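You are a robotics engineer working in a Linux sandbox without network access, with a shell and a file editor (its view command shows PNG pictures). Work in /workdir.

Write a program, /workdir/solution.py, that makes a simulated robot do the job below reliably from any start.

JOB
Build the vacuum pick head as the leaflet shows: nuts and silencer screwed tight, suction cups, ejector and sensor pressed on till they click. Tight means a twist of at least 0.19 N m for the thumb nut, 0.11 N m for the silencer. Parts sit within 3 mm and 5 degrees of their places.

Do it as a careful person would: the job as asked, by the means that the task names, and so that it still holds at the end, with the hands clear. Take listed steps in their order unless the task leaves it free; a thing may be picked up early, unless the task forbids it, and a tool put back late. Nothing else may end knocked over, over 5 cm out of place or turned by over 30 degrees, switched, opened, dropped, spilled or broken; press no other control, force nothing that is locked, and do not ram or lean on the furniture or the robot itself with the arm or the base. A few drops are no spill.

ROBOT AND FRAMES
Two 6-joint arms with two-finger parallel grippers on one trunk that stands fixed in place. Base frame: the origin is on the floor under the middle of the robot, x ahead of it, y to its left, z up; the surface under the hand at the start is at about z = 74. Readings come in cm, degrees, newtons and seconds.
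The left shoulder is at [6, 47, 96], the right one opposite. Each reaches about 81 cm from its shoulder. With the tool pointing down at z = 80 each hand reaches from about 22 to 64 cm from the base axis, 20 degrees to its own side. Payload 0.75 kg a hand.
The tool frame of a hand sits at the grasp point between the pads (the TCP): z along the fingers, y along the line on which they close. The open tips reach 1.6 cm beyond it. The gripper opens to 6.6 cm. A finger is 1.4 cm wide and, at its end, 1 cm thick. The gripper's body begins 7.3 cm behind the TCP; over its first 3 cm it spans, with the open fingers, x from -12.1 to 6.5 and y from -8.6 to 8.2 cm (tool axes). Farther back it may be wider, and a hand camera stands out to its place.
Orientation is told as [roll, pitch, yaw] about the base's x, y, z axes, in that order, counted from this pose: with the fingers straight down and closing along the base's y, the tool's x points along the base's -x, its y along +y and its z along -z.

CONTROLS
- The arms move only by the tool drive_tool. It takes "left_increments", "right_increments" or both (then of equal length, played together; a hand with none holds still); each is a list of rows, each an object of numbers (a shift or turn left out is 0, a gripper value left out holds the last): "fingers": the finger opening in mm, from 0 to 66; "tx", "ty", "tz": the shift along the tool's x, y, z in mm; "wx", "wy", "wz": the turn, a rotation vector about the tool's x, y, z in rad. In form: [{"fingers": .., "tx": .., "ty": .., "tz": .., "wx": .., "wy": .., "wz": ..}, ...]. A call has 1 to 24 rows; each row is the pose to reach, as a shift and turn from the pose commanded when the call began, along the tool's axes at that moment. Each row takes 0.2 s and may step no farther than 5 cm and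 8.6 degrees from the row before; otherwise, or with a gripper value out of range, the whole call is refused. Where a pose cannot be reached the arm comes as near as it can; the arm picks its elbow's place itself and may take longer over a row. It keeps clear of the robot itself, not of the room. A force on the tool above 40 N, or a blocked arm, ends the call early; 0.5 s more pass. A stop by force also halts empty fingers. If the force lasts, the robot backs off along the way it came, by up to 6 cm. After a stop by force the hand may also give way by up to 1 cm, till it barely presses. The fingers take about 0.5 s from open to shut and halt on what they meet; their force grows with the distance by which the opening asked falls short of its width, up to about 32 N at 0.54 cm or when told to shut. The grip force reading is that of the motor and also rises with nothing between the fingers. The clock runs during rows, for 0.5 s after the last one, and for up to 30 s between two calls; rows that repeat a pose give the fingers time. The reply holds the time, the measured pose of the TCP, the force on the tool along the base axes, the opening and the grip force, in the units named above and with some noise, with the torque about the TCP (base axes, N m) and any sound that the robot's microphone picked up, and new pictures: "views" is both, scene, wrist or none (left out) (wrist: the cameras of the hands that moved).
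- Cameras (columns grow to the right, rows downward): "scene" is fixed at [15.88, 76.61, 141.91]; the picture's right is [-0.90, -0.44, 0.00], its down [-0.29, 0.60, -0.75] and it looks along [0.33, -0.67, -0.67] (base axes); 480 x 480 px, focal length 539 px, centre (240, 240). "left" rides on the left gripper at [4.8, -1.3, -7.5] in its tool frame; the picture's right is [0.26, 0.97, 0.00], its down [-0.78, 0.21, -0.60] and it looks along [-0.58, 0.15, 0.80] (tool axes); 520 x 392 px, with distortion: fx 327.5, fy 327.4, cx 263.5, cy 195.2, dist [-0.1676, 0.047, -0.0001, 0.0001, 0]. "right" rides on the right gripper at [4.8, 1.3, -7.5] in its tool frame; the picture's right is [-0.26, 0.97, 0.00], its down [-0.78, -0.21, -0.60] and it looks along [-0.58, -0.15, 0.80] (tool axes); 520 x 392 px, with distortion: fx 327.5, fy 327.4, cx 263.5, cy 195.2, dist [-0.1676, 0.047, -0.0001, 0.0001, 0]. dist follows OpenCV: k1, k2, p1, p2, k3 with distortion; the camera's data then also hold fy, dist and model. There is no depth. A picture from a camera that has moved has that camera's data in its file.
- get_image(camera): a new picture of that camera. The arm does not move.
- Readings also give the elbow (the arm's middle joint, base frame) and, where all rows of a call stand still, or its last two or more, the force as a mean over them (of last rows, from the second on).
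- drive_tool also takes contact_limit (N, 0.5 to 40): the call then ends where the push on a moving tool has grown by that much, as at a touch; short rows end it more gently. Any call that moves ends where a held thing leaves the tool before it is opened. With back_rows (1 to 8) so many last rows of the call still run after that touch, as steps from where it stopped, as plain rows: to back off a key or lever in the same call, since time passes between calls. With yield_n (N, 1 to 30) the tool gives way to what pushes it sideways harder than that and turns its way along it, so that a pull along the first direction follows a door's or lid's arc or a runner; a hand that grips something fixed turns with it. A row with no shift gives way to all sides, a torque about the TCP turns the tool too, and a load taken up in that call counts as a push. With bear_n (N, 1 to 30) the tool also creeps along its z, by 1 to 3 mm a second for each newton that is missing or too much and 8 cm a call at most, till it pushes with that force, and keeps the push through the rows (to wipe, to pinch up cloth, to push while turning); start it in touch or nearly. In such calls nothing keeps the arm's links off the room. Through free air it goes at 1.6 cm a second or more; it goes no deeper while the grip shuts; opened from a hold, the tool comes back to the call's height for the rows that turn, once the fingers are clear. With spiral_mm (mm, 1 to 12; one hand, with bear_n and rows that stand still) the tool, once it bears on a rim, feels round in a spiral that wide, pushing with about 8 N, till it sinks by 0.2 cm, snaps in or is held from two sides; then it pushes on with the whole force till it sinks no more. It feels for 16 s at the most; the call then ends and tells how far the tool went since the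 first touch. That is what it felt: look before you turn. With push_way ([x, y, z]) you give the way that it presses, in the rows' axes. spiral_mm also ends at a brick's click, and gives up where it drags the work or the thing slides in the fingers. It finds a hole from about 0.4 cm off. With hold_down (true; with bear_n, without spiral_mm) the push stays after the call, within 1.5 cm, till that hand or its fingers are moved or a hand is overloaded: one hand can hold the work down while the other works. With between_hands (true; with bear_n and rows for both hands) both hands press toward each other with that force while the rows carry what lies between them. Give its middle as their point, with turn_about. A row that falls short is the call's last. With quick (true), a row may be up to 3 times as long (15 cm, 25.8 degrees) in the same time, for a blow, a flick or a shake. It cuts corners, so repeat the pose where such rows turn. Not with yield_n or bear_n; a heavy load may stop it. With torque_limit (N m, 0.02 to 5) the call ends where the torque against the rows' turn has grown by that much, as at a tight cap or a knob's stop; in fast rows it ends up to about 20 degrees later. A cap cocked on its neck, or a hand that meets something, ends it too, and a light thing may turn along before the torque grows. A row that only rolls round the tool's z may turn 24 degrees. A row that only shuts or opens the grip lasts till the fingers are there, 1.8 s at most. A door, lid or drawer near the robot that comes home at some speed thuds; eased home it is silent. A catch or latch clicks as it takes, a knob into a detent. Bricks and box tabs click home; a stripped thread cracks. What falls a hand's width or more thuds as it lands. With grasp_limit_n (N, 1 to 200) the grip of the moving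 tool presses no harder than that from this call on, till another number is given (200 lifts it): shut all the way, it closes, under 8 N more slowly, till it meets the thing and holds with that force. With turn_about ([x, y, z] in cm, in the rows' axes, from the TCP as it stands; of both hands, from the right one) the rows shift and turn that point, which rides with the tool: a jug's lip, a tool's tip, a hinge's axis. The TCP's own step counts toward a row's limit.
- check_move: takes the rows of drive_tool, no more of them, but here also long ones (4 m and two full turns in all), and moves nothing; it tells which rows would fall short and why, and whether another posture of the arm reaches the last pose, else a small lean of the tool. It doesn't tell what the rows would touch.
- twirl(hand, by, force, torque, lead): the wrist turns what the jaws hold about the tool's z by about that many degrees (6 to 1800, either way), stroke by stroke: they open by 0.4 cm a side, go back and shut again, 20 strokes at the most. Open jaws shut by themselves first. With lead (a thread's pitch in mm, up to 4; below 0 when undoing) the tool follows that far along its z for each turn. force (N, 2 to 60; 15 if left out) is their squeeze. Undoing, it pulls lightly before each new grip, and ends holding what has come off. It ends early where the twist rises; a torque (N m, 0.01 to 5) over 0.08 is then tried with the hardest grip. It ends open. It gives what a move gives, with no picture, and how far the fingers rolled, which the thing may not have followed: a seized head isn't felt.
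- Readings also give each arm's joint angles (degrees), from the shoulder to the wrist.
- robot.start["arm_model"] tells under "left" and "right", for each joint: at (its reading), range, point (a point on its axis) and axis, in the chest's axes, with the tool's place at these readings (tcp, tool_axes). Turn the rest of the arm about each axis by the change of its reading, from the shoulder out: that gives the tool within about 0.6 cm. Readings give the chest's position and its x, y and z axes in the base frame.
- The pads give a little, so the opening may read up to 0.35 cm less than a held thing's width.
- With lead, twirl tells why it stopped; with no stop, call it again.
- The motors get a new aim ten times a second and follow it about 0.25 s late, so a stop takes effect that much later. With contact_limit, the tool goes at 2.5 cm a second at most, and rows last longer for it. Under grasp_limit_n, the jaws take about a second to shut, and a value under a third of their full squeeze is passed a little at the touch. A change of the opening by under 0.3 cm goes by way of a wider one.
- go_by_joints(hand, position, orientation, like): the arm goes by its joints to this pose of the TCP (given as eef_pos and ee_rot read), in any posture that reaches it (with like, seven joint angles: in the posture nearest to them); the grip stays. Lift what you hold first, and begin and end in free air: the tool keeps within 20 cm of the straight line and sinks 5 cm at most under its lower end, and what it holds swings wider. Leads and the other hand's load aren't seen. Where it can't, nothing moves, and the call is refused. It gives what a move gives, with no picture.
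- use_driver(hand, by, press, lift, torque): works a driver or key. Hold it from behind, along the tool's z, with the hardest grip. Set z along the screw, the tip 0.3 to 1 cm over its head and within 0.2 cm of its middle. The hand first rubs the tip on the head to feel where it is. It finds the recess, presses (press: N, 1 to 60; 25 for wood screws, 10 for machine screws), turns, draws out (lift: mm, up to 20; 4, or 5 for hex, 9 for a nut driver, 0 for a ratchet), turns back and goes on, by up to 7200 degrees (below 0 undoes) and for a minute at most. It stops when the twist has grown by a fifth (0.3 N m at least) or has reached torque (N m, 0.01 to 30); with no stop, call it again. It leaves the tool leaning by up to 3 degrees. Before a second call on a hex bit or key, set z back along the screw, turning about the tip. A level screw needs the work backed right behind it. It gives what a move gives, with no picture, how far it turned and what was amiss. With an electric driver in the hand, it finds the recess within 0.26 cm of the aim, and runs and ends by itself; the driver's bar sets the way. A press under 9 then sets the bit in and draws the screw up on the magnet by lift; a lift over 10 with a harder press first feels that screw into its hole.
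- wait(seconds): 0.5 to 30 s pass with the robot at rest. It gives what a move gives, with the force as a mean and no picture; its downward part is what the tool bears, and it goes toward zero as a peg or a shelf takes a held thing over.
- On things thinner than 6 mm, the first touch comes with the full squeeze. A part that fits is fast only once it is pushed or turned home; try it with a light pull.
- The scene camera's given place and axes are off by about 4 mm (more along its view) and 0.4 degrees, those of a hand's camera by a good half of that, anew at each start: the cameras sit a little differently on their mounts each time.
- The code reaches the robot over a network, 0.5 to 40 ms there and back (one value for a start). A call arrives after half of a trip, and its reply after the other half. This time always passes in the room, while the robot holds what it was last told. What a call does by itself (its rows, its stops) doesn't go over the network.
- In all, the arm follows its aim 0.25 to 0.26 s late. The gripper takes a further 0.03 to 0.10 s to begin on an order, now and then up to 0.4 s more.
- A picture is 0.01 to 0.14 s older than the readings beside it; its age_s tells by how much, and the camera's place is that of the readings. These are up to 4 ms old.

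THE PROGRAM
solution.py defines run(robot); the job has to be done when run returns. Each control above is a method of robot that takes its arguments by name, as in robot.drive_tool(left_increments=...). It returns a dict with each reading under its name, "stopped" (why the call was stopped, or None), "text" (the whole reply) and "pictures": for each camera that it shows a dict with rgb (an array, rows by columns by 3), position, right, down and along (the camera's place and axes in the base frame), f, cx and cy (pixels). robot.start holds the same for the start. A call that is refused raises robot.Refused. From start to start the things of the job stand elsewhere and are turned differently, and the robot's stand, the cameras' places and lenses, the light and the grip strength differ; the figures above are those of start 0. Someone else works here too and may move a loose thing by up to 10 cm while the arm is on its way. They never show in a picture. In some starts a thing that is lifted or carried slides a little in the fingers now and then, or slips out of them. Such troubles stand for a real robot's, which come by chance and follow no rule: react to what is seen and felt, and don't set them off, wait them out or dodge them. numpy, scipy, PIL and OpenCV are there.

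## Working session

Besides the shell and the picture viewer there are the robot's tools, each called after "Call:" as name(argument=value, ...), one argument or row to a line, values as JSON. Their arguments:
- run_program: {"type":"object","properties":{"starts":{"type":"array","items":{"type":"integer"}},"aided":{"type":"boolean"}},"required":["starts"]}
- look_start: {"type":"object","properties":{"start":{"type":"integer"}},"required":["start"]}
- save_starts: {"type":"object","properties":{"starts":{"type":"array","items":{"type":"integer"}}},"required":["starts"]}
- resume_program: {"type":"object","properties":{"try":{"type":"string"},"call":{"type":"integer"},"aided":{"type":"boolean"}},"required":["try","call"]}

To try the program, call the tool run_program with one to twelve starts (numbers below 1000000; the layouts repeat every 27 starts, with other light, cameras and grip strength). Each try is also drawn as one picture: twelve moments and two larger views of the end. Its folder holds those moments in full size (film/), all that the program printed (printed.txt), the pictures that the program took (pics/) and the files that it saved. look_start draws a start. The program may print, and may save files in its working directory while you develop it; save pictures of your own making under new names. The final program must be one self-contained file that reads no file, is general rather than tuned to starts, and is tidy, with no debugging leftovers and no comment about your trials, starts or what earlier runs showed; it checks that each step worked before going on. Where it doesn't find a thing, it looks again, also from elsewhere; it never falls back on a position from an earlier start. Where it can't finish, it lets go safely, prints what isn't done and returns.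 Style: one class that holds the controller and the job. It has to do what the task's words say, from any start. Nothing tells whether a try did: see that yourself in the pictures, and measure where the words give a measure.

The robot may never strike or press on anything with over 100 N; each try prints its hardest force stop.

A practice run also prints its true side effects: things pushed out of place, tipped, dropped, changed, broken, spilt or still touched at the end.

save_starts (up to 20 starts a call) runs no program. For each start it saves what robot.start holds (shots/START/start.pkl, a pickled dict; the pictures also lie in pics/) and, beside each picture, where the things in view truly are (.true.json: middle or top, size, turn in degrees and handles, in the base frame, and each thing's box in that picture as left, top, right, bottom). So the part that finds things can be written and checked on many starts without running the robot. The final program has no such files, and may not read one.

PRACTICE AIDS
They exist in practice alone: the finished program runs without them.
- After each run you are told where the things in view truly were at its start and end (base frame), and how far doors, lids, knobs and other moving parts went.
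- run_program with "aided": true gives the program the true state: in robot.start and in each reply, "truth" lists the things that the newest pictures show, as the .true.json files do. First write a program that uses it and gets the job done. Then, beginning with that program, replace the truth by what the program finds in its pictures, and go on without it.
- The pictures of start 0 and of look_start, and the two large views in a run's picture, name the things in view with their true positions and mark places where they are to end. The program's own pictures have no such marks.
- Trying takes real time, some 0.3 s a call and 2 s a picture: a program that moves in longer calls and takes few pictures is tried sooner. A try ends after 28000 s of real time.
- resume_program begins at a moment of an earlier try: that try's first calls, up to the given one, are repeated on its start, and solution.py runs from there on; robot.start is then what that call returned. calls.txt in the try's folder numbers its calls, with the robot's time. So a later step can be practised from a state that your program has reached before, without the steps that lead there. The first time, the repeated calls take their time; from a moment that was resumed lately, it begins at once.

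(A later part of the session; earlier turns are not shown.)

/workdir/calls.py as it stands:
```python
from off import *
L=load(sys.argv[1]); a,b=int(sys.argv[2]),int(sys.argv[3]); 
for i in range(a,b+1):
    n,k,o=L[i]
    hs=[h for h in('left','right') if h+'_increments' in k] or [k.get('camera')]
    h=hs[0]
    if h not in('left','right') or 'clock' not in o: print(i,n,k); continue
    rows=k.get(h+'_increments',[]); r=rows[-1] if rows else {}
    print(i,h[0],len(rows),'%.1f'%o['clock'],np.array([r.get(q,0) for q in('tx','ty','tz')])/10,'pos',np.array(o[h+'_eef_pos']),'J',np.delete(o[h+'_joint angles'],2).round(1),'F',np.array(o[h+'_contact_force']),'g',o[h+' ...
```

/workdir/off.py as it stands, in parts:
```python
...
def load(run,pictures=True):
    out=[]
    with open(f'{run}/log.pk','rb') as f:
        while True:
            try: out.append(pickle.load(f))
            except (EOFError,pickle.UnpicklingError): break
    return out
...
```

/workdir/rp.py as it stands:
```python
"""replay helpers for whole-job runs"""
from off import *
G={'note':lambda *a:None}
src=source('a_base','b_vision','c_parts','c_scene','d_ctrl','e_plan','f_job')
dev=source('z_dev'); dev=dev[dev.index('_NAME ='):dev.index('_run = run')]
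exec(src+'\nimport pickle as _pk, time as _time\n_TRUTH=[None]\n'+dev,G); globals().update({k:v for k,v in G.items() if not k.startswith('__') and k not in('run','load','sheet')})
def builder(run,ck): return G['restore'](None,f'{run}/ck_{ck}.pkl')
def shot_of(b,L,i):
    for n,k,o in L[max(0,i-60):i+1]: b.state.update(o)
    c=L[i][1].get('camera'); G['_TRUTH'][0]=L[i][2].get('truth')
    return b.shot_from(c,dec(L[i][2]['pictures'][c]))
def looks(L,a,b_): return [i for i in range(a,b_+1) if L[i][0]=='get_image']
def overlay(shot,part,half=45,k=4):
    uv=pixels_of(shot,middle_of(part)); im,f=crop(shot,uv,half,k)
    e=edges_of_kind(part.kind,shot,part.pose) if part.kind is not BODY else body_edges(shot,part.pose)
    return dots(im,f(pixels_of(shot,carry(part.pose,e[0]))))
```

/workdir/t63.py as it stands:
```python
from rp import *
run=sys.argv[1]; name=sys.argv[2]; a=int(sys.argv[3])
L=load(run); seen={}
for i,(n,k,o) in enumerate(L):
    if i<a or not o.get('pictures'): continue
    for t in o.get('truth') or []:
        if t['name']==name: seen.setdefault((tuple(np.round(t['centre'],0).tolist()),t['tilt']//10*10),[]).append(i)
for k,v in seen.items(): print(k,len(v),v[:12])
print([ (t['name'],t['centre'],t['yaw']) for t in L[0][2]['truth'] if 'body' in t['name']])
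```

Call:
run_program(
  starts=[1013,1001,1006,1007,1008,1010,1016,1017,1019,1020,1021,1022],
  aided=true,
)

```text
start 1013: the program ran to its end; ended at 1191 s after 762 calls; force stops 0; side effects: none; picture: runs/039_start1013/film.png
truly, at the start (base frame, cm): pick head body middle [41.4, 7.9, 76.4], turned -90.0 degrees; brass stem middle [49.8, 34.8, 77.3], turned 116.0 degrees; brass stem middle [27.6, 29.3, 76.6], turned -104.0 degrees; brass stem middle [31.3, 22.2, 76.6], turned 107.0 degrees; brass stem middle [44.4, 37.7, 77.2], turned 168.0 degrees; retaining strip middle [73.8, -24.4, 74.4], turned 79.0 degrees; thumb nut middle [51.6, 3.6, 74.7], turned -19.0 degrees; thumb nut middle [34.7, -18.8, 75.3], turned 0.0 degrees; silencer middle [30.7, 13.8, 76.2], turned -33.0 degrees; ejector cartridge middle [34.8, -40.9, 75.6], turned 145.0 degrees; vacuum sensor middle [29.6, -4.3, 75.6], turned 159.0 degrees; suction cup middle [56.5, 17.0, 74.9], turned 50.0 degrees; suction cup middle [56.2, 25.4, 74.9], turned 107.0 degrees; suction cup middle [35.7, 26.3, 74.9], turned -52.0 degrees; suction cup middle [46.6, 48.9, 75.1], turned 178.0 degrees; fitting stand middle [40.4, -23.9, 75.0], turned -73.0 degrees
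truly, at the end (base frame, cm): pick head body middle [40.8, 7.9, 76.4], turned -91.0 degrees; brass stem middle [37.9, 5.4, 78.0], turned 69.0 degrees; brass stem middle [38.0, 10.5, 78.0], turned -105.0 degrees; brass stem middle [38.1, 15.4, 78.0], turned 106.0 degrees; brass stem middle [37.9, 0.5, 78.0], turned 122.0 degrees; retaining strip middle [37.9, 8.0, 77.3], turned 89.0 degrees; thumb nut middle [37.8, -4.4, 78.4], turned -77.0 degrees; thumb nut middle [38.2, 20.4, 78.4], turned 3.0 degrees; silencer middle [44.1, 7.9, 78.0], turned -10.0 degrees; ejector cartridge middle [44.2, 13.4, 76.6], turned -156.0 degrees; vacuum sensor middle [44.0, 2.4, 77.2], turned 90.0 degrees; suction cup middle [38.0, 10.5, 81.0], turned 34.0 degrees; suction cup middle [38.1, 15.4, 81.0], turned 91.0 degrees; suction cup middle [37.9, 5.4, 81.0], turned -84.0 degrees; suction cup middle [37.9, 0.5, 81.0], turned 0.0 degrees; fitting stand middle [40.4, -23.9, 75.0], turned -73.0 degrees
Setback: the nut is not where it was
The pick head is built.

start 1001: the program ran to its end; ended at 1151 s after 779 calls; force stops 0; side effects: none; picture: runs/039_start1001/film.png
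truly, at the start (base frame, cm): pick head body middle [53.0, -2.2, 76.4], turned -9.0 degrees; brass stem middle [65.9, 24.4, 76.6], turned -149.0 degrees; brass stem middle [48.2, 48.5, 76.6], turned 15.0 degrees; brass stem middle [48.1, 10.2, 76.6], turned 0.0 degrees; brass stem middle [51.8, 15.3, 76.6], turned 55.0 degrees; retaining strip middle [59.3, -29.0, 75.6], turned -86.0 degrees; thumb nut middle [66.7, -25.0, 74.7], turned -60.0 degrees; thumb nut middle [44.1, -34.6, 74.7], turned 117.0 degrees; silencer middle [46.3, -18.2, 76.8], turned 143.0 degrees; ejector cartridge middle [34.1, 9.5, 75.6], turned 125.0 degrees; vacuum sensor middle [32.2, -24.8, 75.6], turned 104.0 degrees; suction cup middle [40.2, 42.2, 74.9], turned 1.0 degrees; suction cup middle [71.3, 24.6, 74.9], turned -163.0 degrees; suction cup middle [43.3, 10.2, 74.9], turned -149.0 degrees; suction cup middle [31.9, 32.3, 74.9], turned -69.0 degrees; stem stand middle [50.5, 32.0, 74.9], turned -90.0 degrees
truly, at the end (base frame, cm): pick head body middle [38.6, 3.6, 76.4], turned -68.0 degrees; brass stem middle [38.9, -4.4, 78.0], turned 169.0 degrees; brass stem middle [37.0, 0.2, 78.0], turned -37.0 degrees; brass stem middle [33.2, 9.4, 78.0], turned -11.0 degrees; brass stem middle [35.1, 4.8, 78.0], turned 32.0 degrees; retaining strip middle [36.0, 2.6, 77.3], turned -68.0 degrees; thumb nut middle [31.2, 13.9, 78.4], turned -152.0 degrees; thumb nut middle [40.7, -9.0, 78.4], turned 133.0 degrees; silencer middle [41.6, 4.8, 78.0], turned -170.0 degrees; ejector cartridge middle [39.5, 9.9, 76.7], turned 117.0 degrees; vacuum sensor middle [43.7, -0.3, 77.2], turned 113.0 degrees; suction cup middle [37.0, 0.2, 81.0], turned -84.0 degrees; suction cup middle [38.9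, -4.4, 81.0], turned 113.0 degrees; suction cup middle [33.2, 9.4, 81.0], turned 159.0 degrees; suction cup middle [35.1, 4.8, 81.0], turned -91.0 degrees; stem stand middle [50.5, 32.0, 74.9], turned -90.0 degrees
The pick head is built.

start 1006: the program ran to its end; ended at 1125 s after 731 calls; force stops 0; side effects: none; picture: runs/039_start1006/film.png
truly, at the start (base frame, cm): pick head body middle [38.6, -14.0, 76.4], turned -136.0 degrees; brass stem middle [56.0, 21.2, 76.6], turned -173.0 degrees; brass stem middle [56.3, -3.8, 76.6], turned -154.0 degrees; brass stem middle [57.9, 33.8, 76.6], turned -14.0 degrees; brass stem middle [41.0, 34.9, 76.6], turned -21.0 degrees; retaining strip middle [54.6, -53.3, 75.6], turned 77.0 degrees; thumb nut middle [39.9, -30.9, 74.7], turned -89.0 degrees; thumb nut middle [37.8, -53.1, 74.7], turned 69.0 degrees; silencer middle [58.3, -25.8, 76.2], turned 94.0 degrees; ejector cartridge middle [57.9, -8.6, 75.6], turned 27.0 degrees; vacuum sensor middle [61.7, -32.6, 75.6], turned -121.0 degrees; suction cup middle [62.4, 8.9, 74.9], turned -106.0 degrees; suction cup middle [57.5, 10.2, 74.9], turned 8.0 degrees; suction cup middle [60.9, -1.3, 74.9], turned 146.0 degrees; suction cup middle [61.0, 4.0, 74.9], turned 138.0 degrees; stem stand middle [45.5, 17.0, 74.9], turned -90.0 degrees
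truly, at the end (base frame, cm): pick head body middle [36.2, -15.7, 76.4], turned -136.0 degrees; brass stem middle [39.6, -8.5, 78.0], turned 134.0 degrees; brass stem middle [32.4, -15.4, 78.0], turned 85.0 degrees; brass stem middle [28.8, -18.9, 78.0], turned -147.0 degrees; brass stem middle [36.0, -11.9, 78.0], turned -125.0 degrees; retaining strip middle [34.2, -13.7, 77.3], turned 44.0 degrees; thumb nut middle [25.3, -22.3, 78.4], turned 103.0 degrees; thumb nut middle [43.1, -5.0, 78.4], turned 154.0 degrees; silencer middle [38.4, -18.0, 78.0], turned 112.0 degrees; ejector cartridge middle [42.4, -14.2, 76.7], turned -78.0 degrees; vacuum sensor middle [34.5, -21.9, 77.2], turned -136.0 degrees; suction cup middle [36.0, -11.9, 81.0], turned -150.0 degrees; suction cup middle [39.6, -8.4, 81.0], turned -23.0 degrees; suction cup middle [28.8, -18.9, 81.0], turned 130.0 degrees; suction cup middle [32.4, -15.4, 81.0], turned 110.0 degrees; fitting stand middle [40.5, -42.0, 75.0], turned -90.0 degrees
Setback: the cup is not where it was
The pick head is built.

start 1007: the program ran to its end; ended at 1291 s after 860 calls; force stops 0; side effects: none; picture: runs/039_start1007/film.png
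truly, at the start (base frame, cm): pick head body middle [43.8, -3.4, 76.4], turned -98.0 degrees; brass stem middle [32.3, 37.2, 76.6], turned -83.0 degrees; brass stem middle [57.5, 10.0, 76.6], turned -127.0 degrees; brass stem middle [26.6, 25.8, 76.6], turned -146.0 degrees; brass stem middle [32.2, 6.2, 76.6], turned 103.0 degrees; retaining strip middle [53.3, -35.6, 75.6], turned -85.0 degrees; thumb nut middle [60.2, -40.9, 74.7], turned 72.0 degrees; thumb nut middle [41.2, -47.5, 74.7], turned 18.0 degrees; silencer middle [28.0, -24.3, 76.2], turned -89.0 degrees; ejector cartridge middle [39.3, -26.0, 76.2], turned 61.0 degrees; vacuum sensor middle [42.9, -21.6, 75.1], turned 3.0 degrees; suction cup middle [28.8, 1.1, 74.9], turned 4.0 degrees; suction cup middle [61.8, 17.8, 74.9], turned -173.0 degrees; suction cup middle [29.8, -5.9, 74.9], turned 5.0 degrees; fitting stand middle [40.9, -33.0, 75.0], turned -88.0 degrees; stem stand middle [48.2, 24.4, 74.9], turned -107.0 degrees
truly, at the end (base frame, cm): pick head body middle [41.7, -4.8, 76.4], turned -97.0 degrees; brass stem middle [37.9, -11.9, 78.0], turned -33.0 degrees; brass stem middle [38.6, -7.0, 78.0], turned -149.0 degrees; brass stem middle [39.1, -2.0, 78.0], turned -81.0 degrees; brass stem middle [39.8, 2.9, 78.0], turned 115.0 degrees; retaining strip middle [38.9, -4.4, 77.3], turned -97.0 degrees; thumb nut middle [40.3, 7.8, 78.4], turned 69.0 degrees; thumb nut middle [37.3, -16.8, 78.4], turned 49.0 degrees; silencer middle [44.9, -5.2, 78.0], turned -171.0 degrees; ejector cartridge middle [45.5, 0.2, 76.6], turned -138.0 degrees; vacuum sensor middle [44.2, -10.7, 77.2], turned 83.0 degrees; suction cup middle [39.8, 2.9, 81.0], turned 11.0 degrees; suction cup middle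 [38.6, -7.0, 81.0], turned 149.0 degrees; suction cup middle [37.9, -11.9, 81.0], turned 19.0 degrees; suction cup middle [39.1, -2.0, 81.0], turned -3.0 degrees; fitting stand middle [40.9, -33.0, 75.0], turned -88.0 degrees
The pick head is built.

start 1008: the program ran to its end; ended at 1186 s after 807 calls; force stops 0; side effects: none; picture: runs/039_start1008/film.png
truly, at the start (base frame, cm): pick head body middle [53.5, -9.0, 76.4], turned 3.0 degrees; brass stem middle [34.3, -5.2, 76.6], turned -55.0 degrees; brass stem middle [37.5, 8.9, 76.6], turned -56.0 degrees; brass stem middle [45.9, 3.6, 76.6], turned -79.0 degrees; brass stem middle [46.9, 7.5, 76.6], turned 100.0 degrees; retaining strip middle [64.7, -40.0, 75.6], turned -79.0 degrees; thumb nut middle [31.3, -22.0, 74.7], turned -179.0 degrees; thumb nut middle [52.0, -19.2, 74.7], turned 3.0 degrees; silencer middle [42.7, -34.9, 76.8], turned 173.0 degrees; ejector cartridge middle [33.9, -27.4, 75.6], turned -116.0 degrees; vacuum sensor middle [53.6, -28.1, 75.6], turned 133.0 degrees; suction cup middle [62.7, 2.0, 74.9], turned -82.0 degrees; suction cup middle [59.5, 9.2, 74.9], turned -144.0 degrees; suction cup middle [64.8, 17.0, 74.9], turned 28.0 degrees; suction cup middle [66.4, 34.5, 74.9], turned 69.0 degrees; fitting stand middle [47.2, -41.1, 75.0], turned -96.0 degrees
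truly, at the end (base frame, cm): pick head body middle [48.0, -16.3, 76.4], turned -40.0 degrees; brass stem middle [40.5, -13.6, 78.0], turned -66.0 degrees; brass stem middle [44.3, -16.8, 78.0], turned -86.0 degrees; brass stem middle [48.1, -20.1, 78.0], turned -74.0 degrees; brass stem middle [51.9, -23.2, 78.0], turned 105.0 degrees; retaining strip middle [46.3, -18.4, 77.3], turned -40.0 degrees; thumb nut middle [55.7, -26.5, 78.4], turned 134.0 degrees; thumb nut middle [36.7, -10.5, 78.4], turned -5.0 degrees; silencer middle [50.1, -13.8, 78.0], turned -161.0 degrees; ejector cartridge middle [45.9, -10.3, 76.6], turned -96.0 degrees; vacuum sensor middle [54.3, -17.3, 77.2], turned 139.0 degrees; suction cup middle [48.1, -20.1, 81.0], turned -47.0 degrees; suction cup middle [40.5, -13.6, 81.0], turned 175.0 degrees; suction cup middle [44.3, -16.8, 81.0], turned 33.0 degrees; suction cup middle [51.9, -23.2, 81.0], turned -2.0 degrees; fitting stand middle [47.2, -41.1, 75.0], turned -96.0 degrees
The pick head is built.

start 1010: the program ran to its end; ended at 1005 s after 663 calls; force stops 0; side effects: none; picture: runs/039_start1010/film.png
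truly, at the start (base frame, cm): pick head body middle [37.9, -7.0, 76.4], turned -91.0 degrees; brass stem middle [55.4, -5.5, 76.6], turned 28.0 degrees; brass stem middle [58.7, 26.1, 76.6], turned -170.0 degrees; brass stem middle [46.7, 11.8, 76.6], turned -175.0 degrees; brass stem middle [26.1, 29.5, 76.6], turned 153.0 degrees; retaining strip middle [28.3, -38.9, 74.4], turned -82.0 degrees; thumb nut middle [49.6, 5.2, 74.7], turned 159.0 degrees; thumb nut middle [59.2, -23.4, 74.7], turned 52.0 degrees; silencer middle [62.4, -32.7, 76.2], turned -129.0 degrees; ejector cartridge middle [35.5, -44.7, 75.6], turned 156.0 degrees; vacuum sensor middle [51.9, -25.3, 75.6], turned 92.0 degrees; suction cup middle [48.2, 39.6, 74.9], turned -14.0 degrees; suction cup middle [50.6, 33.6, 75.5], turned -5.0 degrees; suction cup middle [55.8, 19.3, 74.9], turned -102.0 degrees; suction cup middle [31.1, 11.9, 74.9], turned -128.0 degrees; stem stand middle [45.5, 27.0, 74.9], turned -90.0 degrees
truly, at the end (base frame, cm): pick head body middle [37.2, -7.4, 76.4], turned -93.0 degrees; brass stem middle [34.3, -9.8, 78.0], turned 41.0 degrees; brass stem middle [34.7, 0.2, 78.0], turned 146.0 degrees; brass stem middle [34.5, -4.8, 78.0], turned 168.0 degrees; brass stem middle [34.1, -14.8, 78.0], turned -132.0 degrees; retaining strip middle [34.4, -7.3, 77.3], turned -93.0 degrees; thumb nut middle [35.0, 5.1, 78.4], turned 137.0 degrees; thumb nut middle [33.8, -19.7, 78.4], turned -168.0 degrees; silencer middle [40.5, -7.6, 78.0], turned -101.0 degrees; ejector cartridge middle [40.7, -2.1, 76.7], turned -147.0 degrees; vacuum sensor middle [40.2, -13.1, 77.2], turned 87.0 degrees; suction cup middle [34.3, -9.8, 81.0], turned -17.0 degrees; suction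 cup middle [34.1, -14.8, 81.0], turned 157.0 degrees; suction cup middle [34.7, 0.2, 81.0], turned -136.0 degrees; suction cup middle [34.5, -4.8, 81.0], turned -131.0 degrees; fitting stand middle [40.5, -32.0, 75.0], turned -90.0 degrees
The pick head is built.

start 1016: the program ran to its end; ended at 1208 s after 808 calls; force stops 0; side effects: none; picture: runs/039_start1016/film.png
truly, at the start (base frame, cm): pick head body middle [39.7, -3.7, 76.4], turned -90.0 degrees; brass stem middle [48.0, 45.0, 76.6], turned 159.0 degrees; brass stem middle [28.7, 30.8, 76.6], turned 163.0 degrees; brass stem middle [52.4, 6.7, 76.6], turned 103.0 degrees; brass stem middle [40.0, 22.8, 77.2], turned 111.0 degrees; retaining strip middle [58.3, -42.2, 74.4], turned 47.0 degrees; thumb nut middle [29.3, -12.9, 74.7], turned -36.0 degrees; thumb nut middle [47.5, -23.2, 74.7], turned -29.0 degrees; silencer middle [53.7, -1.7, 76.2], turned 163.0 degrees; ejector cartridge middle [26.3, -40.3, 76.2], turned -148.0 degrees; vacuum sensor middle [37.2, -31.2, 75.4], turned -126.0 degrees; suction cup middle [56.4, 12.4, 74.9], turned -126.0 degrees; suction cup middle [58.8, 3.2, 74.9], turned -23.0 degrees; suction cup middle [29.4, 4.6, 74.9], turned -67.0 degrees; suction cup middle [51.8, -15.1, 74.9], turned -13.0 degrees; fitting stand middle [29.6, -33.6, 75.0], turned -85.0 degrees
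truly, at the end (base frame, cm): pick head body middle [38.5, -4.4, 76.4], turned -91.0 degrees; brass stem middle [35.9, 3.1, 78.0], turned 104.0 degrees; brass stem middle [35.5, -11.9, 78.0], turned -139.0 degrees; brass stem middle [35.6, -6.8, 78.0], turned 86.0 degrees; brass stem middle [35.7, -1.9, 78.0], turned 95.0 degrees; retaining strip middle [35.7, -4.4, 77.3], turned 88.0 degrees; thumb nut middle [35.9, 8.0, 78.4], turned -44.0 degrees; thumb nut middle [35.3, -16.8, 78.4], turned -41.0 degrees; silencer middle [41.7, -4.5, 78.0], turned 180.0 degrees; ejector cartridge middle [41.9, 1.0, 76.7], turned -79.0 degrees; vacuum sensor middle [41.6, -10.0, 77.2], turned 88.0 degrees; suction cup middle [35.6, -6.8, 81.0], turned -158.0 degrees; suction cup middle [35.5, -11.9, 81.0], turned -39.0 degrees; suction cup middle [35.9, 3.1, 81.0], turned -70.0 degrees; suction cup middle [35.7, -1.9, 81.0], turned 15.0 degrees; fitting stand middle [29.6, -33.6, 75.0], turned -85.0 degrees
Setback: the body is not where it was
The pick head is built.

start 1017: the program ran to its end; ended at 1060 s after 709 calls; force stops 0; side effects: none; picture: runs/039_start1017/film.png
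truly, at the start (base frame, cm): pick head body middle [45.8, -2.5, 76.4], turned -3.0 degrees; brass stem middle [26.2, -1.0, 76.6], turned 88.0 degrees; brass stem middle [41.4, 37.6, 76.6], turned 16.0 degrees; brass stem middle [34.3, 38.1, 76.6], turned -25.0 degrees; brass stem middle [63.4, 25.6, 76.6], turned 25.0 degrees; retaining strip middle [62.7, -41.3, 75.6], turned -90.0 degrees; thumb nut middle [44.3, -12.2, 74.7], turned 180.0 degrees; thumb nut middle [38.5, -35.5, 75.3], turned -94.0 degrees; silencer middle [50.4, -18.6, 76.2], turned -10.0 degrees; ejector cartridge middle [39.7, -14.8, 75.6], turned 43.0 degrees; vacuum sensor middle [52.3, -30.9, 75.6], turned -47.0 degrees; suction cup middle [29.8, 14.6, 74.9], turned -86.0 degrees; suction cup middle [57.6, 10.6, 74.9], turned -2.0 degrees; suction cup middle [27.1, 10.2, 74.9], turned -75.0 degrees; suction cup middle [56.4, 16.2, 74.9], turned 3.0 degrees; fitting stand middle [39.4, -32.0, 75.0], turned -128.0 degrees
truly, at the end (base frame, cm): pick head body middle [39.0, -5.8, 76.4], turned -29.0 degrees; brass stem middle [31.1, -4.6, 78.0], turned 103.0 degrees; brass stem middle [35.5, -7.0, 78.0], turned 18.0 degrees; brass stem middle [44.1, -11.9, 78.0], turned 55.0 degrees; brass stem middle [39.8, -9.5, 78.0], turned -20.0 degrees; retaining strip middle [37.7, -8.3, 77.3], turned 150.0 degrees; thumb nut middle [48.4, -14.3, 78.4], turned 157.0 degrees; thumb nut middle [26.8, -2.2, 78.4], turned -134.0 degrees; silencer middle [40.6, -2.9, 78.0], turned -32.0 degrees; ejector cartridge middle [35.8, -0.3, 76.6], turned 59.0 degrees; vacuum sensor middle [45.4, -5.6, 77.2], turned -29.0 degrees; suction cup middle [31.1, -4.6, 81.0], turned -87.0 degrees; suction cup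 middle [44.1, -11.9, 81.0], turned -57.0 degrees; suction cup middle [35.5, -7.0, 81.0], turned -105.0 degrees; suction cup middle [39.8, -9.5, 81.0], turned -58.0 degrees; fitting stand middle [39.4, -32.1, 75.0], turned -129.0 degrees
The pick head is built.

start 1019: the program ran to its end; ended at 1162 s after 742 calls; force stops 0; side effects: none; picture: runs/039_start1019/film.png
truly, at the start (base frame, cm): pick head body middle [47.4, -6.3, 76.4], turned 95.0 degrees; brass stem middle [37.3, 24.5, 76.6], turned -70.0 degrees; brass stem middle [58.9, 2.0, 76.6], turned -167.0 degrees; brass stem middle [63.1, 17.3, 76.6], turned 16.0 degrees; brass stem middle [60.4, 31.1, 74.8], turned -117.0 degrees; retaining strip middle [32.9, -19.4, 74.4], turned -84.0 degrees; thumb nut middle [42.7, -40.2, 75.3], turned -69.0 degrees; thumb nut middle [59.9, -22.8, 74.7], turned -161.0 degrees; silencer middle [42.0, -26.5, 76.8], turned -163.0 degrees; ejector cartridge middle [61.7, -5.0, 75.6], turned 81.0 degrees; vacuum sensor middle [49.8, -47.9, 75.6], turned 79.0 degrees; suction cup middle [36.1, 16.7, 74.9], turned 127.0 degrees; suction cup middle [57.5, 43.0, 74.9], turned 160.0 degrees; suction cup middle [52.8, 13.0, 74.9], turned 51.0 degrees; suction cup middle [39.2, 33.7, 74.9], turned 27.0 degrees; stem stand middle [52.2, 28.3, 74.9], turned -89.0 degrees
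truly, at the end (base frame, cm): pick head body middle [44.6, -4.8, 76.4], turned 96.0 degrees; brass stem middle [47.3, -2.0, 78.0], turned -23.0 degrees; brass stem middle [48.2, -12.0, 78.0], turned 152.0 degrees; brass stem middle [47.7, -7.0, 78.0], turned -6.0 degrees; brass stem middle [46.8, 3.0, 78.0], turned -125.0 degrees; retaining strip middle [47.5, -4.5, 77.3], turned -85.0 degrees; thumb nut middle [48.7, -16.8, 78.4], turned -57.0 degrees; thumb nut middle [46.3, 7.8, 78.4], turned -115.0 degrees; silencer middle [41.4, -5.1, 78.0], turned -142.0 degrees; ejector cartridge middle [41.9, -10.6, 76.7], turned 131.0 degrees; vacuum sensor middle [40.9, 0.4, 77.2], turned 96.0 degrees; suction cup middle [48.2, -12.0, 81.0], turned 178.0 degrees; suction cup middle [46.8, 3.0, 81.0], turned 58.0 degrees; suction cup middle [47.3, -2.0, 81.0], turned 26.0 degrees; suction cup middle [47.7, -7.0, 81.0], turned 138.0 degrees; fitting stand middle [45.5, -32.0, 75.0], turned -90.0 degrees
Setback: the cup is not where it was
The pick head is built.

start 1020: the program ran to its end; ended at 995 s after 629 calls; force stops 0; side effects: none; picture: runs/039_start1020/film.png
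truly, at the start (base frame, cm): pick head body middle [36.8, -11.3, 76.4], turned -97.0 degrees; brass stem middle [37.7, 22.3, 76.6], turned 21.0 degrees; brass stem middle [47.8, -3.5, 76.6], turned 81.0 degrees; brass stem middle [56.3, -5.1, 76.6], turned -160.0 degrees; brass stem middle [45.0, 6.6, 76.6], turned -58.0 degrees; retaining strip middle [62.0, -46.6, 75.0], turned -119.0 degrees; thumb nut middle [44.3, -29.9, 75.3], turned 27.0 degrees; thumb nut middle [52.4, -16.8, 74.7], turned -9.0 degrees; silencer middle [53.7, -23.4, 76.2], turned 172.0 degrees; ejector cartridge middle [29.9, -42.2, 75.6], turned -95.0 degrees; vacuum sensor middle [43.7, -51.2, 75.6], turned -6.0 degrees; suction cup middle [61.6, 24.4, 74.9], turned -179.0 degrees; suction cup middle [61.5, 15.9, 74.9], turned 90.0 degrees; suction cup middle [54.7, 2.9, 74.9], turned 11.0 degrees; suction cup middle [46.5, 35.0, 75.1], turned 173.0 degrees; stem stand middle [49.8, 23.0, 74.9], turned -97.0 degrees
truly, at the end (base frame, cm): pick head body middle [36.7, -11.5, 76.4], turned -97.0 degrees; brass stem middle [33.0, -18.6, 78.0], turned 88.0 degrees; brass stem middle [34.2, -8.7, 78.0], turned 89.0 degrees; brass stem middle [33.5, -13.6, 78.0], turned 163.0 degrees; brass stem middle [34.7, -3.7, 78.0], turned -80.0 degrees; retaining strip middle [33.8, -11.2, 77.3], turned -97.0 degrees; thumb nut middle [35.4, 1.2, 78.4], turned 44.0 degrees; thumb nut middle [32.4, -23.5, 78.4], turned -166.0 degrees; silencer middle [39.9, -11.9, 78.0], turned -165.0 degrees; ejector cartridge middle [40.6, -6.4, 76.6], turned -58.0 degrees; vacuum sensor middle [39.3, -17.4, 77.2], turned 83.0 degrees; suction cup middle [34.7, -3.7, 81.0], turned 145.0 degrees; suction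 cup middle [34.2, -8.7, 81.0], turned 53.0 degrees; suction cup middle [33.5, -13.6, 81.0], turned -26.0 degrees; suction cup middle [33.0, -18.6, 81.0], turned 9.0 degrees; fitting stand middle [45.5, -37.0, 75.0], turned -90.0 degrees
The pick head is built.

start 1021: the program ran to its end; ended at 1177 s after 783 calls; force stops 0; side effects: none; picture: runs/039_start1021/film.png
truly, at the start (base frame, cm): pick head body middle [39.3, 5.5, 76.4], turned 9.0 degrees; brass stem middle [56.0, 16.7, 76.6], turned 108.0 degrees; brass stem middle [57.6, 7.3, 76.6], turned -5.0 degrees; brass stem middle [34.6, 27.7, 76.6], turned 134.0 degrees; brass stem middle [46.1, -7.9, 76.6], turned 106.0 degrees; retaining strip middle [55.2, -45.3, 75.5], turned 75.0 degrees; thumb nut middle [27.2, -19.4, 74.7], turned -88.0 degrees; thumb nut middle [33.6, -13.8, 74.7], turned -171.0 degrees; silencer middle [29.8, -36.3, 76.2], turned -135.0 degrees; ejector cartridge middle [48.2, -12.9, 75.6], turned -164.0 degrees; vacuum sensor middle [58.1, -18.3, 75.6], turned 35.0 degrees; suction cup middle [26.6, 28.3, 74.9], turned 30.0 degrees; suction cup middle [35.1, 18.2, 74.9], turned -87.0 degrees; suction cup middle [38.5, -10.3, 74.9], turned -149.0 degrees; suction cup middle [30.8, 45.3, 74.9], turned -50.0 degrees; stem stand middle [45.5, 27.0, 74.9], turned -90.0 degrees
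truly, at the end (base frame, cm): pick head body middle [37.9, 4.4, 76.4], turned -37.0 degrees; brass stem middle [38.2, 0.7, 78.0], turned 86.0 degrees; brass stem middle [42.2, -2.3, 78.0], turned -24.0 degrees; brass stem middle [34.2, 3.7, 78.0], turned 112.0 degrees; brass stem middle [30.3, 6.7, 78.0], turned 128.0 degrees; retaining strip middle [36.2, 2.2, 77.3], turned 143.0 degrees; thumb nut middle [26.4, 9.7, 78.4], turned -107.0 degrees; thumb nut middle [46.1, -5.3, 78.4], turned -154.0 degrees; silencer middle [39.9, 7.0, 78.0], turned -92.0 degrees; ejector cartridge middle [35.5, 10.3, 76.7], turned 97.0 degrees; vacuum sensor middle [44.3, 3.7, 77.2], turned 143.0 degrees; suction cup middle [38.2, 0.7, 81.0], turned 129.0 degrees; suction cup middle [34.2, 3.7, 81.0], turned -109.0 degrees; suction cup middle [30.3, 6.7, 81.0], turned -125.0 degrees; suction cup middle [42.2, -2.3, 81.0], turned 4.0 degrees; fitting stand middle [40.5, -32.0, 75.0], turned -90.0 degrees
Setback: the nut is not where it was
The pick head is built.

start 1022: the program ran to its end; ended at 1081 s after 713 calls; force stops 0; side effects: none; picture: runs/039_start1022/film.png
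truly, at the start (base frame, cm): pick head body middle [42.1, 1.7, 76.4], turned -137.0 degrees; brass stem middle [67.0, 34.7, 76.6], turned -138.0 degrees; brass stem middle [46.3, 30.8, 77.2], turned -174.0 degrees; brass stem middle [41.8, 26.6, 76.6], turned -21.0 degrees; brass stem middle [63.1, 8.7, 76.6], turned 55.0 degrees; retaining strip middle [65.5, -30.5, 75.2], turned 26.0 degrees; thumb nut middle [39.0, -17.3, 74.7], turned -80.0 degrees; thumb nut middle [65.2, -9.4, 74.7], turned -125.0 degrees; silencer middle [44.9, -15.8, 76.2], turned 2.0 degrees; ejector cartridge middle [65.0, -14.7, 75.6], turned -4.0 degrees; vacuum sensor middle [42.5, -28.7, 76.2], turned -166.0 degrees; suction cup middle [60.7, 18.7, 74.9], turned -142.0 degrees; suction cup middle [40.7, 19.9, 74.9], turned -52.0 degrees; suction cup middle [52.1, 38.9, 75.5], turned -149.0 degrees; suction cup middle [36.8, 41.6, 74.9], turned -56.0 degrees; fitting stand middle [43.8, -31.8, 75.0], turned -102.0 degrees
truly, at the end (base frame, cm): pick head body middle [41.0, -2.6, 76.4], turned -120.0 degrees; brass stem middle [37.3, -3.4, 78.0], turned -167.0 degrees; brass stem middle [39.8, 1.0, 78.0], turned 157.0 degrees; brass stem middle [42.2, 5.3, 78.0], turned -35.0 degrees; brass stem middle [34.9, -7.7, 78.0], turned 40.0 degrees; retaining strip middle [38.6, -1.2, 77.3], turned 61.0 degrees; thumb nut middle [44.7, 9.6, 78.4], turned -69.0 degrees; thumb nut middle [32.4, -12.0, 78.4], turned -41.0 degrees; silencer middle [43.8, -4.2, 78.0], turned 5.0 degrees; ejector cartridge middle [46.6, 0.5, 76.6], turned 43.0 degrees; vacuum sensor middle [41.1, -9.0, 77.2], turned -119.0 degrees; suction cup middle [34.9, -7.7, 81.0], turned -170.0 degrees; suction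 cup middle [39.8, 1.0, 81.0], turned -65.0 degrees; suction cup middle [42.2, 5.3, 81.0], turned -177.0 degrees; suction cup middle [37.3, -3.4, 81.0], turned 171.0 degrees; fitting stand middle [43.8, -31.8, 75.0], turned -102.0 degrees
The pick head is built.
```

```bash
cd /workdir; grep -a -B1 -E "SETBACK|REACH|STOP|SOUND|SWEEP|CHANNEL|cleared|Trace|Error|no clear" runs/039_start*/notes.txt | cut -c10-190; grep -a -h "calibrated" runs/039*/notes.txt | python3 -c "
import sys,re
import numpy as np
for l in sys.stdin:
    m=np.array(re.search(r'calibrated \d+ \[([^\]]*)\]',l).group(1).split(),float); print(len(m),m.max().round(1),end='; ')
"; echo; grep -a -c caught runs/039*/notes.txt | tr '\n' ' '; for r in "1013 thumb nut" "1021 thumb nut" "1006 suction cup" "1019 suction cup" "1016 pick head body"; do set -- $r; n=$1; shift; echo $r; python3 t63.py runs/039_start$n "$*" 0 | cut -c1-70 | head -9; done
```

```text
start1006/notes.txt-[1] body [ 37.6 -14. ] -138.0 0.26
start1006/notes.txt:[1] SETBACK in calibration

start1006/notes.txt-[652]   sight cup [0. 0. 0.] 0.0 0 0.0
start1006/notes.txt:[652] SETBACK the cup is not where it was 

start1013/notes.txt-[203] inspect strip [ 73.26 -25.24  74.4 ] str(73,-25,0.0 m0.82)
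start1013/notes.txt:[203] SWEEP -0.47 [array([ 73.56, -36.11,  76.05]), array([ 62.8 , -33.83,  76.05]), array([ 67.2 , -25.37,  74.  ])]

start1013/notes.txt-[367]   sight nut [ 0.39 -0.61  0.  ] 0.0 5 0.05
start1013/notes.txt:[367] SETBACK the nut is not where it was 

start1016/notes.txt-[580]   body [0.06 0.59 0.03] 88 0.35
start1016/notes.txt:[580] SETBACK the body is not where it was 

start1019/notes.txt-[662]   sight cup [0. 0. 0.] 0.0 0 0.0
start1019/notes.txt:[662] SETBACK the cup is not where it was 

start1021/notes.txt-[400]   sight nut [0.04 0.15 0.  ] 0.0 3 0.03
start1021/notes.txt:[400] SETBACK the nut is not where it was 
15 4.4; 14 1.7; 14 1.4; 14 2.2; 14 2.8; 14 1.7; 14 1.4; 14 1.8; 14 2.5; 14 2.1; 14 3.1; 14 2.2; 
runs/039_start1001/notes.txt:1 runs/039_start1006/notes.txt:0 runs/039_start1007/notes.txt:1 runs/039_start1008/notes.txt:0 runs/039_start1010/notes.txt:0 runs/039_start1013/notes.txt:1 runs/039_start1016/notes.txt:0 runs/039_start1017/notes.txt:1 runs/039_start1019/notes.txt:1 runs/039_start1020/notes.txt:0 runs/039_start1021/notes.txt:0 runs/039_start1022/notes.txt:1 1013 thumb nut
((52.0, 4.0, 75.0), 0) 97 [0, 1, 5, 8, 10, 12, 14, 17, 19, 22, 25, 28]
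((35.0, -19.0, 75.0), 0) 77 [0, 1, 5, 8, 10, 12, 14, 17, 19, 22, 25, 2
((28.0, 4.0, 78.0), 0) 1 [268]
((28.0, 4.0, 75.0), 0) 6 [277, 279, 282, 284, 286, 288]
((38.0, 20.0, 83.0), 0) 1 [291]
((38.0, 20.0, 79.0), 0) 6 [300, 306, 311, 316, 321, 327]
((38.0, 20.0, 78.0), 0) 78 [333, 457, 463, 468, 474, 480, 485, 491, 50
((38.0, 21.0, 78.0), 0) 33 [338, 358, 360, 362, 365, 367, 373, 375, 37
((59.0, 3.0, 75.0), 0) 18 [367, 373, 375, 377, 379, 381, 383, 386, 388
1021 thumb nut
((27.0, -19.0, 75.0), 0) 87 [0, 1, 5, 8, 10, 13, 17, 20, 22, 25, 27, 3
((34.0, -14.0, 75.0), 0) 107 [0, 1, 5, 8, 10, 13, 17, 20, 22, 25, 27, 
((32.0, -6.0, 78.0), 0) 1 [289]
((32.0, -6.0, 75.0), 0) 6 [298, 300, 304, 307, 311, 313]
((26.0, 9.0, 83.0), 0) 1 [316]
((26.0, 9.0, 79.0), 0) 6 [326, 332, 337, 342, 348, 353]
((26.0, 9.0, 78.0), 0) 1 [359]
((26.0, 10.0, 78.0), 0) 103 [364, 391, 394, 396, 398, 400, 405, 407, 4
((32.0, -20.0, 75.0), 0) 19 [400, 405, 407, 409, 411, 413, 415, 418, 4
1006 suction cup
((62.0, 9.0, 75.0), 0) 159 [0, 1, 4, 6, 8, 10, 12, 14, 17, 19, 21, 23]
((58.0, 10.0, 75.0), 0) 151 [0, 1, 4, 6, 8, 10, 12, 14, 17, 19, 21, 23
((61.0, -1.0, 75.0), 0) 171 [0, 1, 4, 6, 8, 10, 12, 14, 17, 19, 21, 23
((61.0, 4.0, 75.0), 0) 167 [0, 1, 4, 6, 8, 10, 12, 14, 17, 19, 21, 23]
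((40.0, -8.0, 85.0), 0) 1 [579]
((40.0, -8.0, 81.0), 0) 42 [591, 593, 595, 598, 600, 602, 604, 607, 61
((36.0, -12.0, 85.0), 0) 1 [607]
((36.0, -12.0, 81.0), 0) 34 [617, 620, 622, 625, 627, 630, 632, 635, 6
((32.0, -15.0, 85.0), 0) 1 [635]
1019 suction cup
((36.0, 17.0, 75.0), 0) 115 [0, 1, 4, 6, 8, 10, 14, 17, 19, 25, 29, 43
((58.0, 43.0, 75.0), 0) 173 [0, 1, 4, 6, 8, 10, 14, 17, 19, 22, 25, 29
((53.0, 13.0, 75.0), 0) 168 [0, 1, 4, 6, 8, 10, 14, 17, 19, 22, 25, 29
((39.0, 34.0, 75.0), 0) 61 [0, 1, 4, 6, 8, 10, 14, 17, 19, 43, 66, 82]
((48.0, -12.0, 85.0), 0) 1 [590]
((48.0, -12.0, 81.0), 0) 32 [599, 602, 604, 606, 608, 610, 612, 615, 6
((47.0, -7.0, 84.0), 0) 1 [615]
((48.0, -7.0, 81.0), 0) 24 [628, 631, 633, 635, 637, 639, 641, 644, 65
((47.0, -2.0, 85.0), 0) 1 [644]
1016 pick head body
((40.0, -4.0, 76.0), 0) 99 [0, 1, 4, 6, 9, 13, 15, 18, 21, 24, 28, 31]
((39.0, -4.0, 76.0), 0) 35 [402, 407, 413, 419, 424, 430, 435, 451, 45
((38.0, -4.0, 77.0), 0) 1 [580]
((38.0, -4.0, 76.0), 0) 67 [582, 585, 594, 596, 598, 600, 602, 604, 60
[('pick head body', [39.7, -3.7, 76.4], -90.0)]
```

```bash
cd /workdir && f(){ awk -v a=$2 -v z=$3 -F'[][]' '$2>=a && $2<=z' runs/039_start$1/notes.txt | cut -c1-${4:-200}; echo; }; f 1016 545 650 190; python3 calls.py runs/039_start1016 568 594 | cut -c1-130; python3 - <<'E'
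from rp import *
L=load('runs/039_start1016')
for i in (566,567,568,580,582,585):
    print(i,[(t['name'],t['centre'],t['tilt'],t['yaw']) for t in L[i][2].get('truth') or [] if t['name'][:4] in ('pick','vacu','ejec')])
E
```

```text
[549]   body [0.04 0.13 0.06] 370 0.9
[549]   sits silencer [-0.05 -0.04  0.02] 0.89 136 true [-0.01  3.2   4.  ] tilt 0 yaw 272
[549] CK 7 clock 853.5 cpu 109
[553] inspect ejector [ 27.27 -40.28  76.17] eje(27,-40,0.6 m0.89)
[553] FETCH ejector right cost 2.0 lean 15/15 grip [0.31 0.08 3.61] -> seat
[555]   sight ejector [-0.06  0.02  0.14] 0.1 63 0.93
[557]   sight ejector [ 0.   -0.06  0.1 ] 0.1 68 1.0
[559]   sight ejector [-0.    0.05  0.03] 0.2 67 0.99
[559]   at grasp [-0.01 -0.11 -0.08] true-est [-0.86 -0.06 -0.22] tilt 0/0
[560]   shut 1.74 1.9
[561]   held ejector 0.88 42
[564]   load 0.03 [ 0.07  0.02 -0.24] 46 41 0.94 (46, 47) H [-0.62 -0.    3.65] true-est [-0.98 -0.18 -0.27] tilt 2/1
[564]   body [-0.1   0.02 -0.08] 235 0.85
[570]   peck ejector [ 0.02 -0.06  0.36] -0.0 [-0.05 -0.34 -0.62]  TRUE [-0.2  -0.46 -0.89] True
[577]   pressed 22 0.44 
[580]   load 4.57 [ 0.44  0.04 -0.45] 42 27 0.86 (33, 42) H [-0.62 -0.    3.65] true-est [-0.87  0.09 -0.03] tilt 6/3
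[580]   SLID to [-0.34  0.03  3.32] True
[580]   body [-0.09  0.01  0.03] 70 0.28
[580]   body [0.06 0.59 0.03] 88 0.35
[580] SETBACK the body is not where it was 
[582]   load 0.01 [-0.02  0.    0.05] 45 44 0.92 (45, 46) H [-0.34  0.03  3.32] true-est [-1.02 -0.14 -0.52] tilt 9/1
[585]   load 0.0 [-0.12 -0.01  0.35] 42 28 0.88 (42, 43) H [-0.34  0.03  3.32] true-est [-0.85 -0.01 -0.81] tilt 7/0
[585]   SLID to [-0.47  0.02  3.67] False
[589]   placed [0.07 0.13 0.42] [28. -8. 74.]
[617]   body [ 0.53  0.6  -0.48] 955 0.87
[617] survey lea(75,-6,0.0 m0.73) ste(46,28,-0.0 m0.98) fit(31,-34,-0.1 m0.94) str(49,-35,-0.0 m0.85) cup(30,5,-0.1 m0.99) cup(53,-15,0.0 m0.99) cup(57,13,-0.0 m0.97) eje(28,-8,-0.0 m0.96) c
[619]   body [-0.09 -0.05  0.04] 385 0.93
[619]   sits ejector [-0.01 -0.    1.  ] 0.16 13 true [  3.8  -11.44   1.6 ] tilt 0 yaw 342
[621]   body [-0.15 -0.06 -0.04] 847 0.85
[621]   sits ejector [-0.   -0.02  0.99] 0.14 22 true [  3.8  -11.44   1.6 ] tilt 0 yaw 342
[623]   body [-0.02 -0.02 -0.01] 1362 0.84
[623]   sits ejector [-0.02  0.    0.87] 0.08 17 true [  3.8  -11.44   1.6 ] tilt 0 yaw 342
[627] inspect ejector [27.96 -8.04 75.57] eje(28,-8,0.1 m1.00)
[627] FETCH ejector left cost 1.6 lean 8/7 grip [0.   0.16 3.64] -> seat
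[629]   sight ejector [ 0.02 -0.09 -0.13] 0.4 88 1.0
[631]   sight ejector [-0.01 -0.03 -0.02] 0.2 72 0.78
[634]   sight ejector [-0.06  0.22  0.23] 0.1 83 0.89
[634]   at grasp [-0.25  0.03  0.25] true-est [-0.91 -0.22 -0.16] tilt 0/0
[636]   sight ejector [-0.01  0.03  0.01] 0.2 82 0.89
[636]   at grasp [-0.05  0.08  0.14] true-est [-0.9  -0.25 -0.17] tilt 0/1
[637]   shut 1.76 1.9
[638]   held ejector 0.92 65
[641]   load -0.02 [ 0.   -0.   -0.01] 63 63 0.91 (63, 65) H [0.35 0.   3.49] true-est [-0.9  -0.31 -0.32] tilt 2/1
[641]   body [0.51 0.02 0.01] 137 0.89
[649]   peck ejector [ 0.02 -0.06  0.32] 0.19 [ 0.11 -0.21  0.19]  TRUE [ 0.2  -0.39 -0.13] False

568 r 4 887.6 [-0.91 -0.35  1.42] pos [42.81  0.64 79.96] J [ 49.   55.3  51.8  11.3  63.4 135.9] F [2.2 1.9 5.8] g 1.74  
569 r 3 888.8 [-0.43 -0.15  0.58] pos [42.81  0.41 79.66] J [ 48.9  55.3  52.4  11.   63.1 136. ] F [6.3 6.4 6.2] g 1.74  
570 r 3 889.9 [-0.42 -0.15  0.58] pos [42.79  0.3  79.35] J [ 48.9  55.4  52.8  11.1  62.8 135.8] F [10.  10.  11.8] g 1.74  
571 r 6 891.6 [ 0.1   0.48 -0.07] pos [42.82  0.33 79.27] J [ 48.7  55.   53.9  11.9  61.3 135.1] F [ 2.6  4.3 13.1] g 1.74  
572 r 3 892.8 [-0.38 -0.14  0.49] pos [42.82  0.34 79.25] J [ 48.7  55.1  53.7  11.9  61.5 135.3] F [-4.7 -4.  14.7] g 1.74  
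573 r 3 893.9 [-0.37 -0.14  0.49] pos [42.81  0.33 79.22] J [ 48.7  55.   53.9  11.7  61.3 135.3] F [ 0.3  1.6 16.3] g 1.74  
574 r 3 895.0 [-0.37 -0.14  0.49] pos [42.8   0.34 79.19] J [ 48.8  55.   53.9  11.6  61.3 135.3] F [-2.  -0.3 16.4] g 1.74  
575 r 3 896.2 [-0.37 -0.14  0.49] pos [42.8   0.33 79.17] J [ 48.7  55.   54.   11.7  61.2 134.9] F [ 8.2 10.  19.3] g 1.74  
576 r 3 897.3 [-0.37 -0.14  0.49] pos [42.8   0.32 79.14] J [ 48.8  55.   54.1  11.5  61.1 135.3] F [ 2.2  5.2 22.4] g 1.74  
577 r 3 898.5 [-0.36 -0.14  0.49] pos [42.78  0.26 79.05] J [ 48.8  55.   54.3  11.5  60.9 135. ] F [ 9.9 11.6 25.7] g 1.74  
578 r 10 901.0 [ 3.97  1.08 -8.96] pos [42.55 -0.   79.03] J [ 48.8  55.   54.2  11.2  62.1 135.4] F [ 16.5  19.5 -13. ] g 1.74  
579 r 3 902.2 [ 1.64 -0.12 -3.79] pos [42.16 -0.11 80.69] J [ 49.1  55.1  50.4  10.5  68.4 137.2] F [ 10.6  10.  -12.5] g 1.74  
580 get_image {'camera': 'right'}
581 r 3 904.2 [ 0.45 -0.35 -3.48] pos [42.41  0.28 88.63] J [ 49.   48.5  48.   10.5  73.9 138.2] F [-0.5 -0.7 -4.1] g 1.74  
582 get_image {'camera': 'right'}
583 r 20 909.4 [-10.46 -14.55   4.98] pos [28.13 -7.77 83.8 ] J [60.2 36.2 80.3  0.9 76.  -0.5] F [0.5 0.5 3.1] g 1.74  
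584 r 2 910.3 [ 0.23 -0.03  2.99] pos [27.65 -8.63 80.84] J [60.2 39.9 80.5  0.7 76.  -0.5] F [ 0.2 -0.9  2.9] g 1.74  
585 get_image {'camera': 'right'}
586 r 2 911.6 [-0.87 -0.02  0.69] pos [27.79 -8.41 79.72] J [60.3 41.3 80.2  0.7 74.6 -0.7] F [-3.9 -7.   1.2] g 1.74  
587 r 2 912.6 [0.1  0.07 1.2 ] pos [27.83 -8.3  78.93] J [60.2 42.1 80.3  0.7 73.4 -0.3] F [1.3 1.3 2.9] g 1.74  
588 r 2 913.5 [-0.13 -0.01  0.62] pos [27.79 -8.34 78.3 ] J [60.3 42.7 80.5  0.7 72.5 -0.3] F [1.4 1.7 3.1] g 1.74  
589 r 3 914.6 [-0.46 -0.19  0.34] pos [27.85 -8.26 78.22] J [60.3 43.1 80.   0.7 72.8 -0.3] F [-5.5 -8.6  9.8] g 1.74  
590 r 1 915.4 [ 0.21  0.07 -0.95] pos [27.85 -8.25 78.23] J [60.2 43.2 80.   0.8 72.9 -0.4] F [-1.5 -3.9  1.3] g 1.74  
591 r 2 916.3 [0. 0. 0.] pos [27.78 -8.2  78.24] J [60.2 43.2 79.9  1.1 73.  -0.5] F [-1.8 -2.9 -0.1] g 3.17  
592 r 6 918.1 [ 0.02 -0.06 -6.78] pos [28.59 -6.99 83.16] J [60.2 40.9 73.5  1.  81.6 -0.4] F [-0.4 -0.9 -3.8] g 3.17  
593 r 15 921.7 [ 39.83 -11.4   -9.96] pos [ 21.21 -43.76 103.91] J [  5.6 -31.6 124.    5.   98.7  25.7] F [4.6 2.  1.7] g 6.55  
594 get_image {'camera': 'right'}
566 [('pick head body', [39.1, -3.9, 76.4], 0, -92.0), ('ejector cartridge', [42.5, 1.3, 78.5], 1, 104.0), ('vacuum sensor', [37.2, -31.2, 75.4], 90, -126.0)]
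567 [('pick head body', [39.1, -3.9, 76.4], 0, -92.0), ('ejector cartridge', [42.5, 1.4, 78.2], 1, 104.0), ('vacuum sensor', [37.2, -31.2, 75.4], 90, -126.0)]
568 [('pick head body', [39.1, -3.9, 76.4], 0, -92.0), ('ejector cartridge', [42.4, 1.4, 77.8], 1, 105.0), ('vacuum sensor', [37.2, -31.2, 75.4], 90, -126.0)]
580 [('pick head body', [38.4, -4.5, 76.8], 4, -92.0), ('ejector cartridge', [41.8, 0.8, 78.7], 6, 101.0), ('vacuum sensor', [37.2, -31.2, 75.4], 90, -126.0)]
582 [('pick head body', [38.5, -4.5, 76.4], 0, -91.0), ('ejector cartridge', [42.0, 1.2, 86.6], 9, 101.0), ('vacuum sensor', [37.2, -31.2, 75.4], 90, -126.0)]
585 [('pick head body', [38.5, -4.5, 76.4], 0, -91.0), ('ejector cartridge', [27.0, -8.3, 78.2], 7, -108.0), ('vacuum sensor', [37.2, -31.2, 75.4], 90, -126.0)]
```

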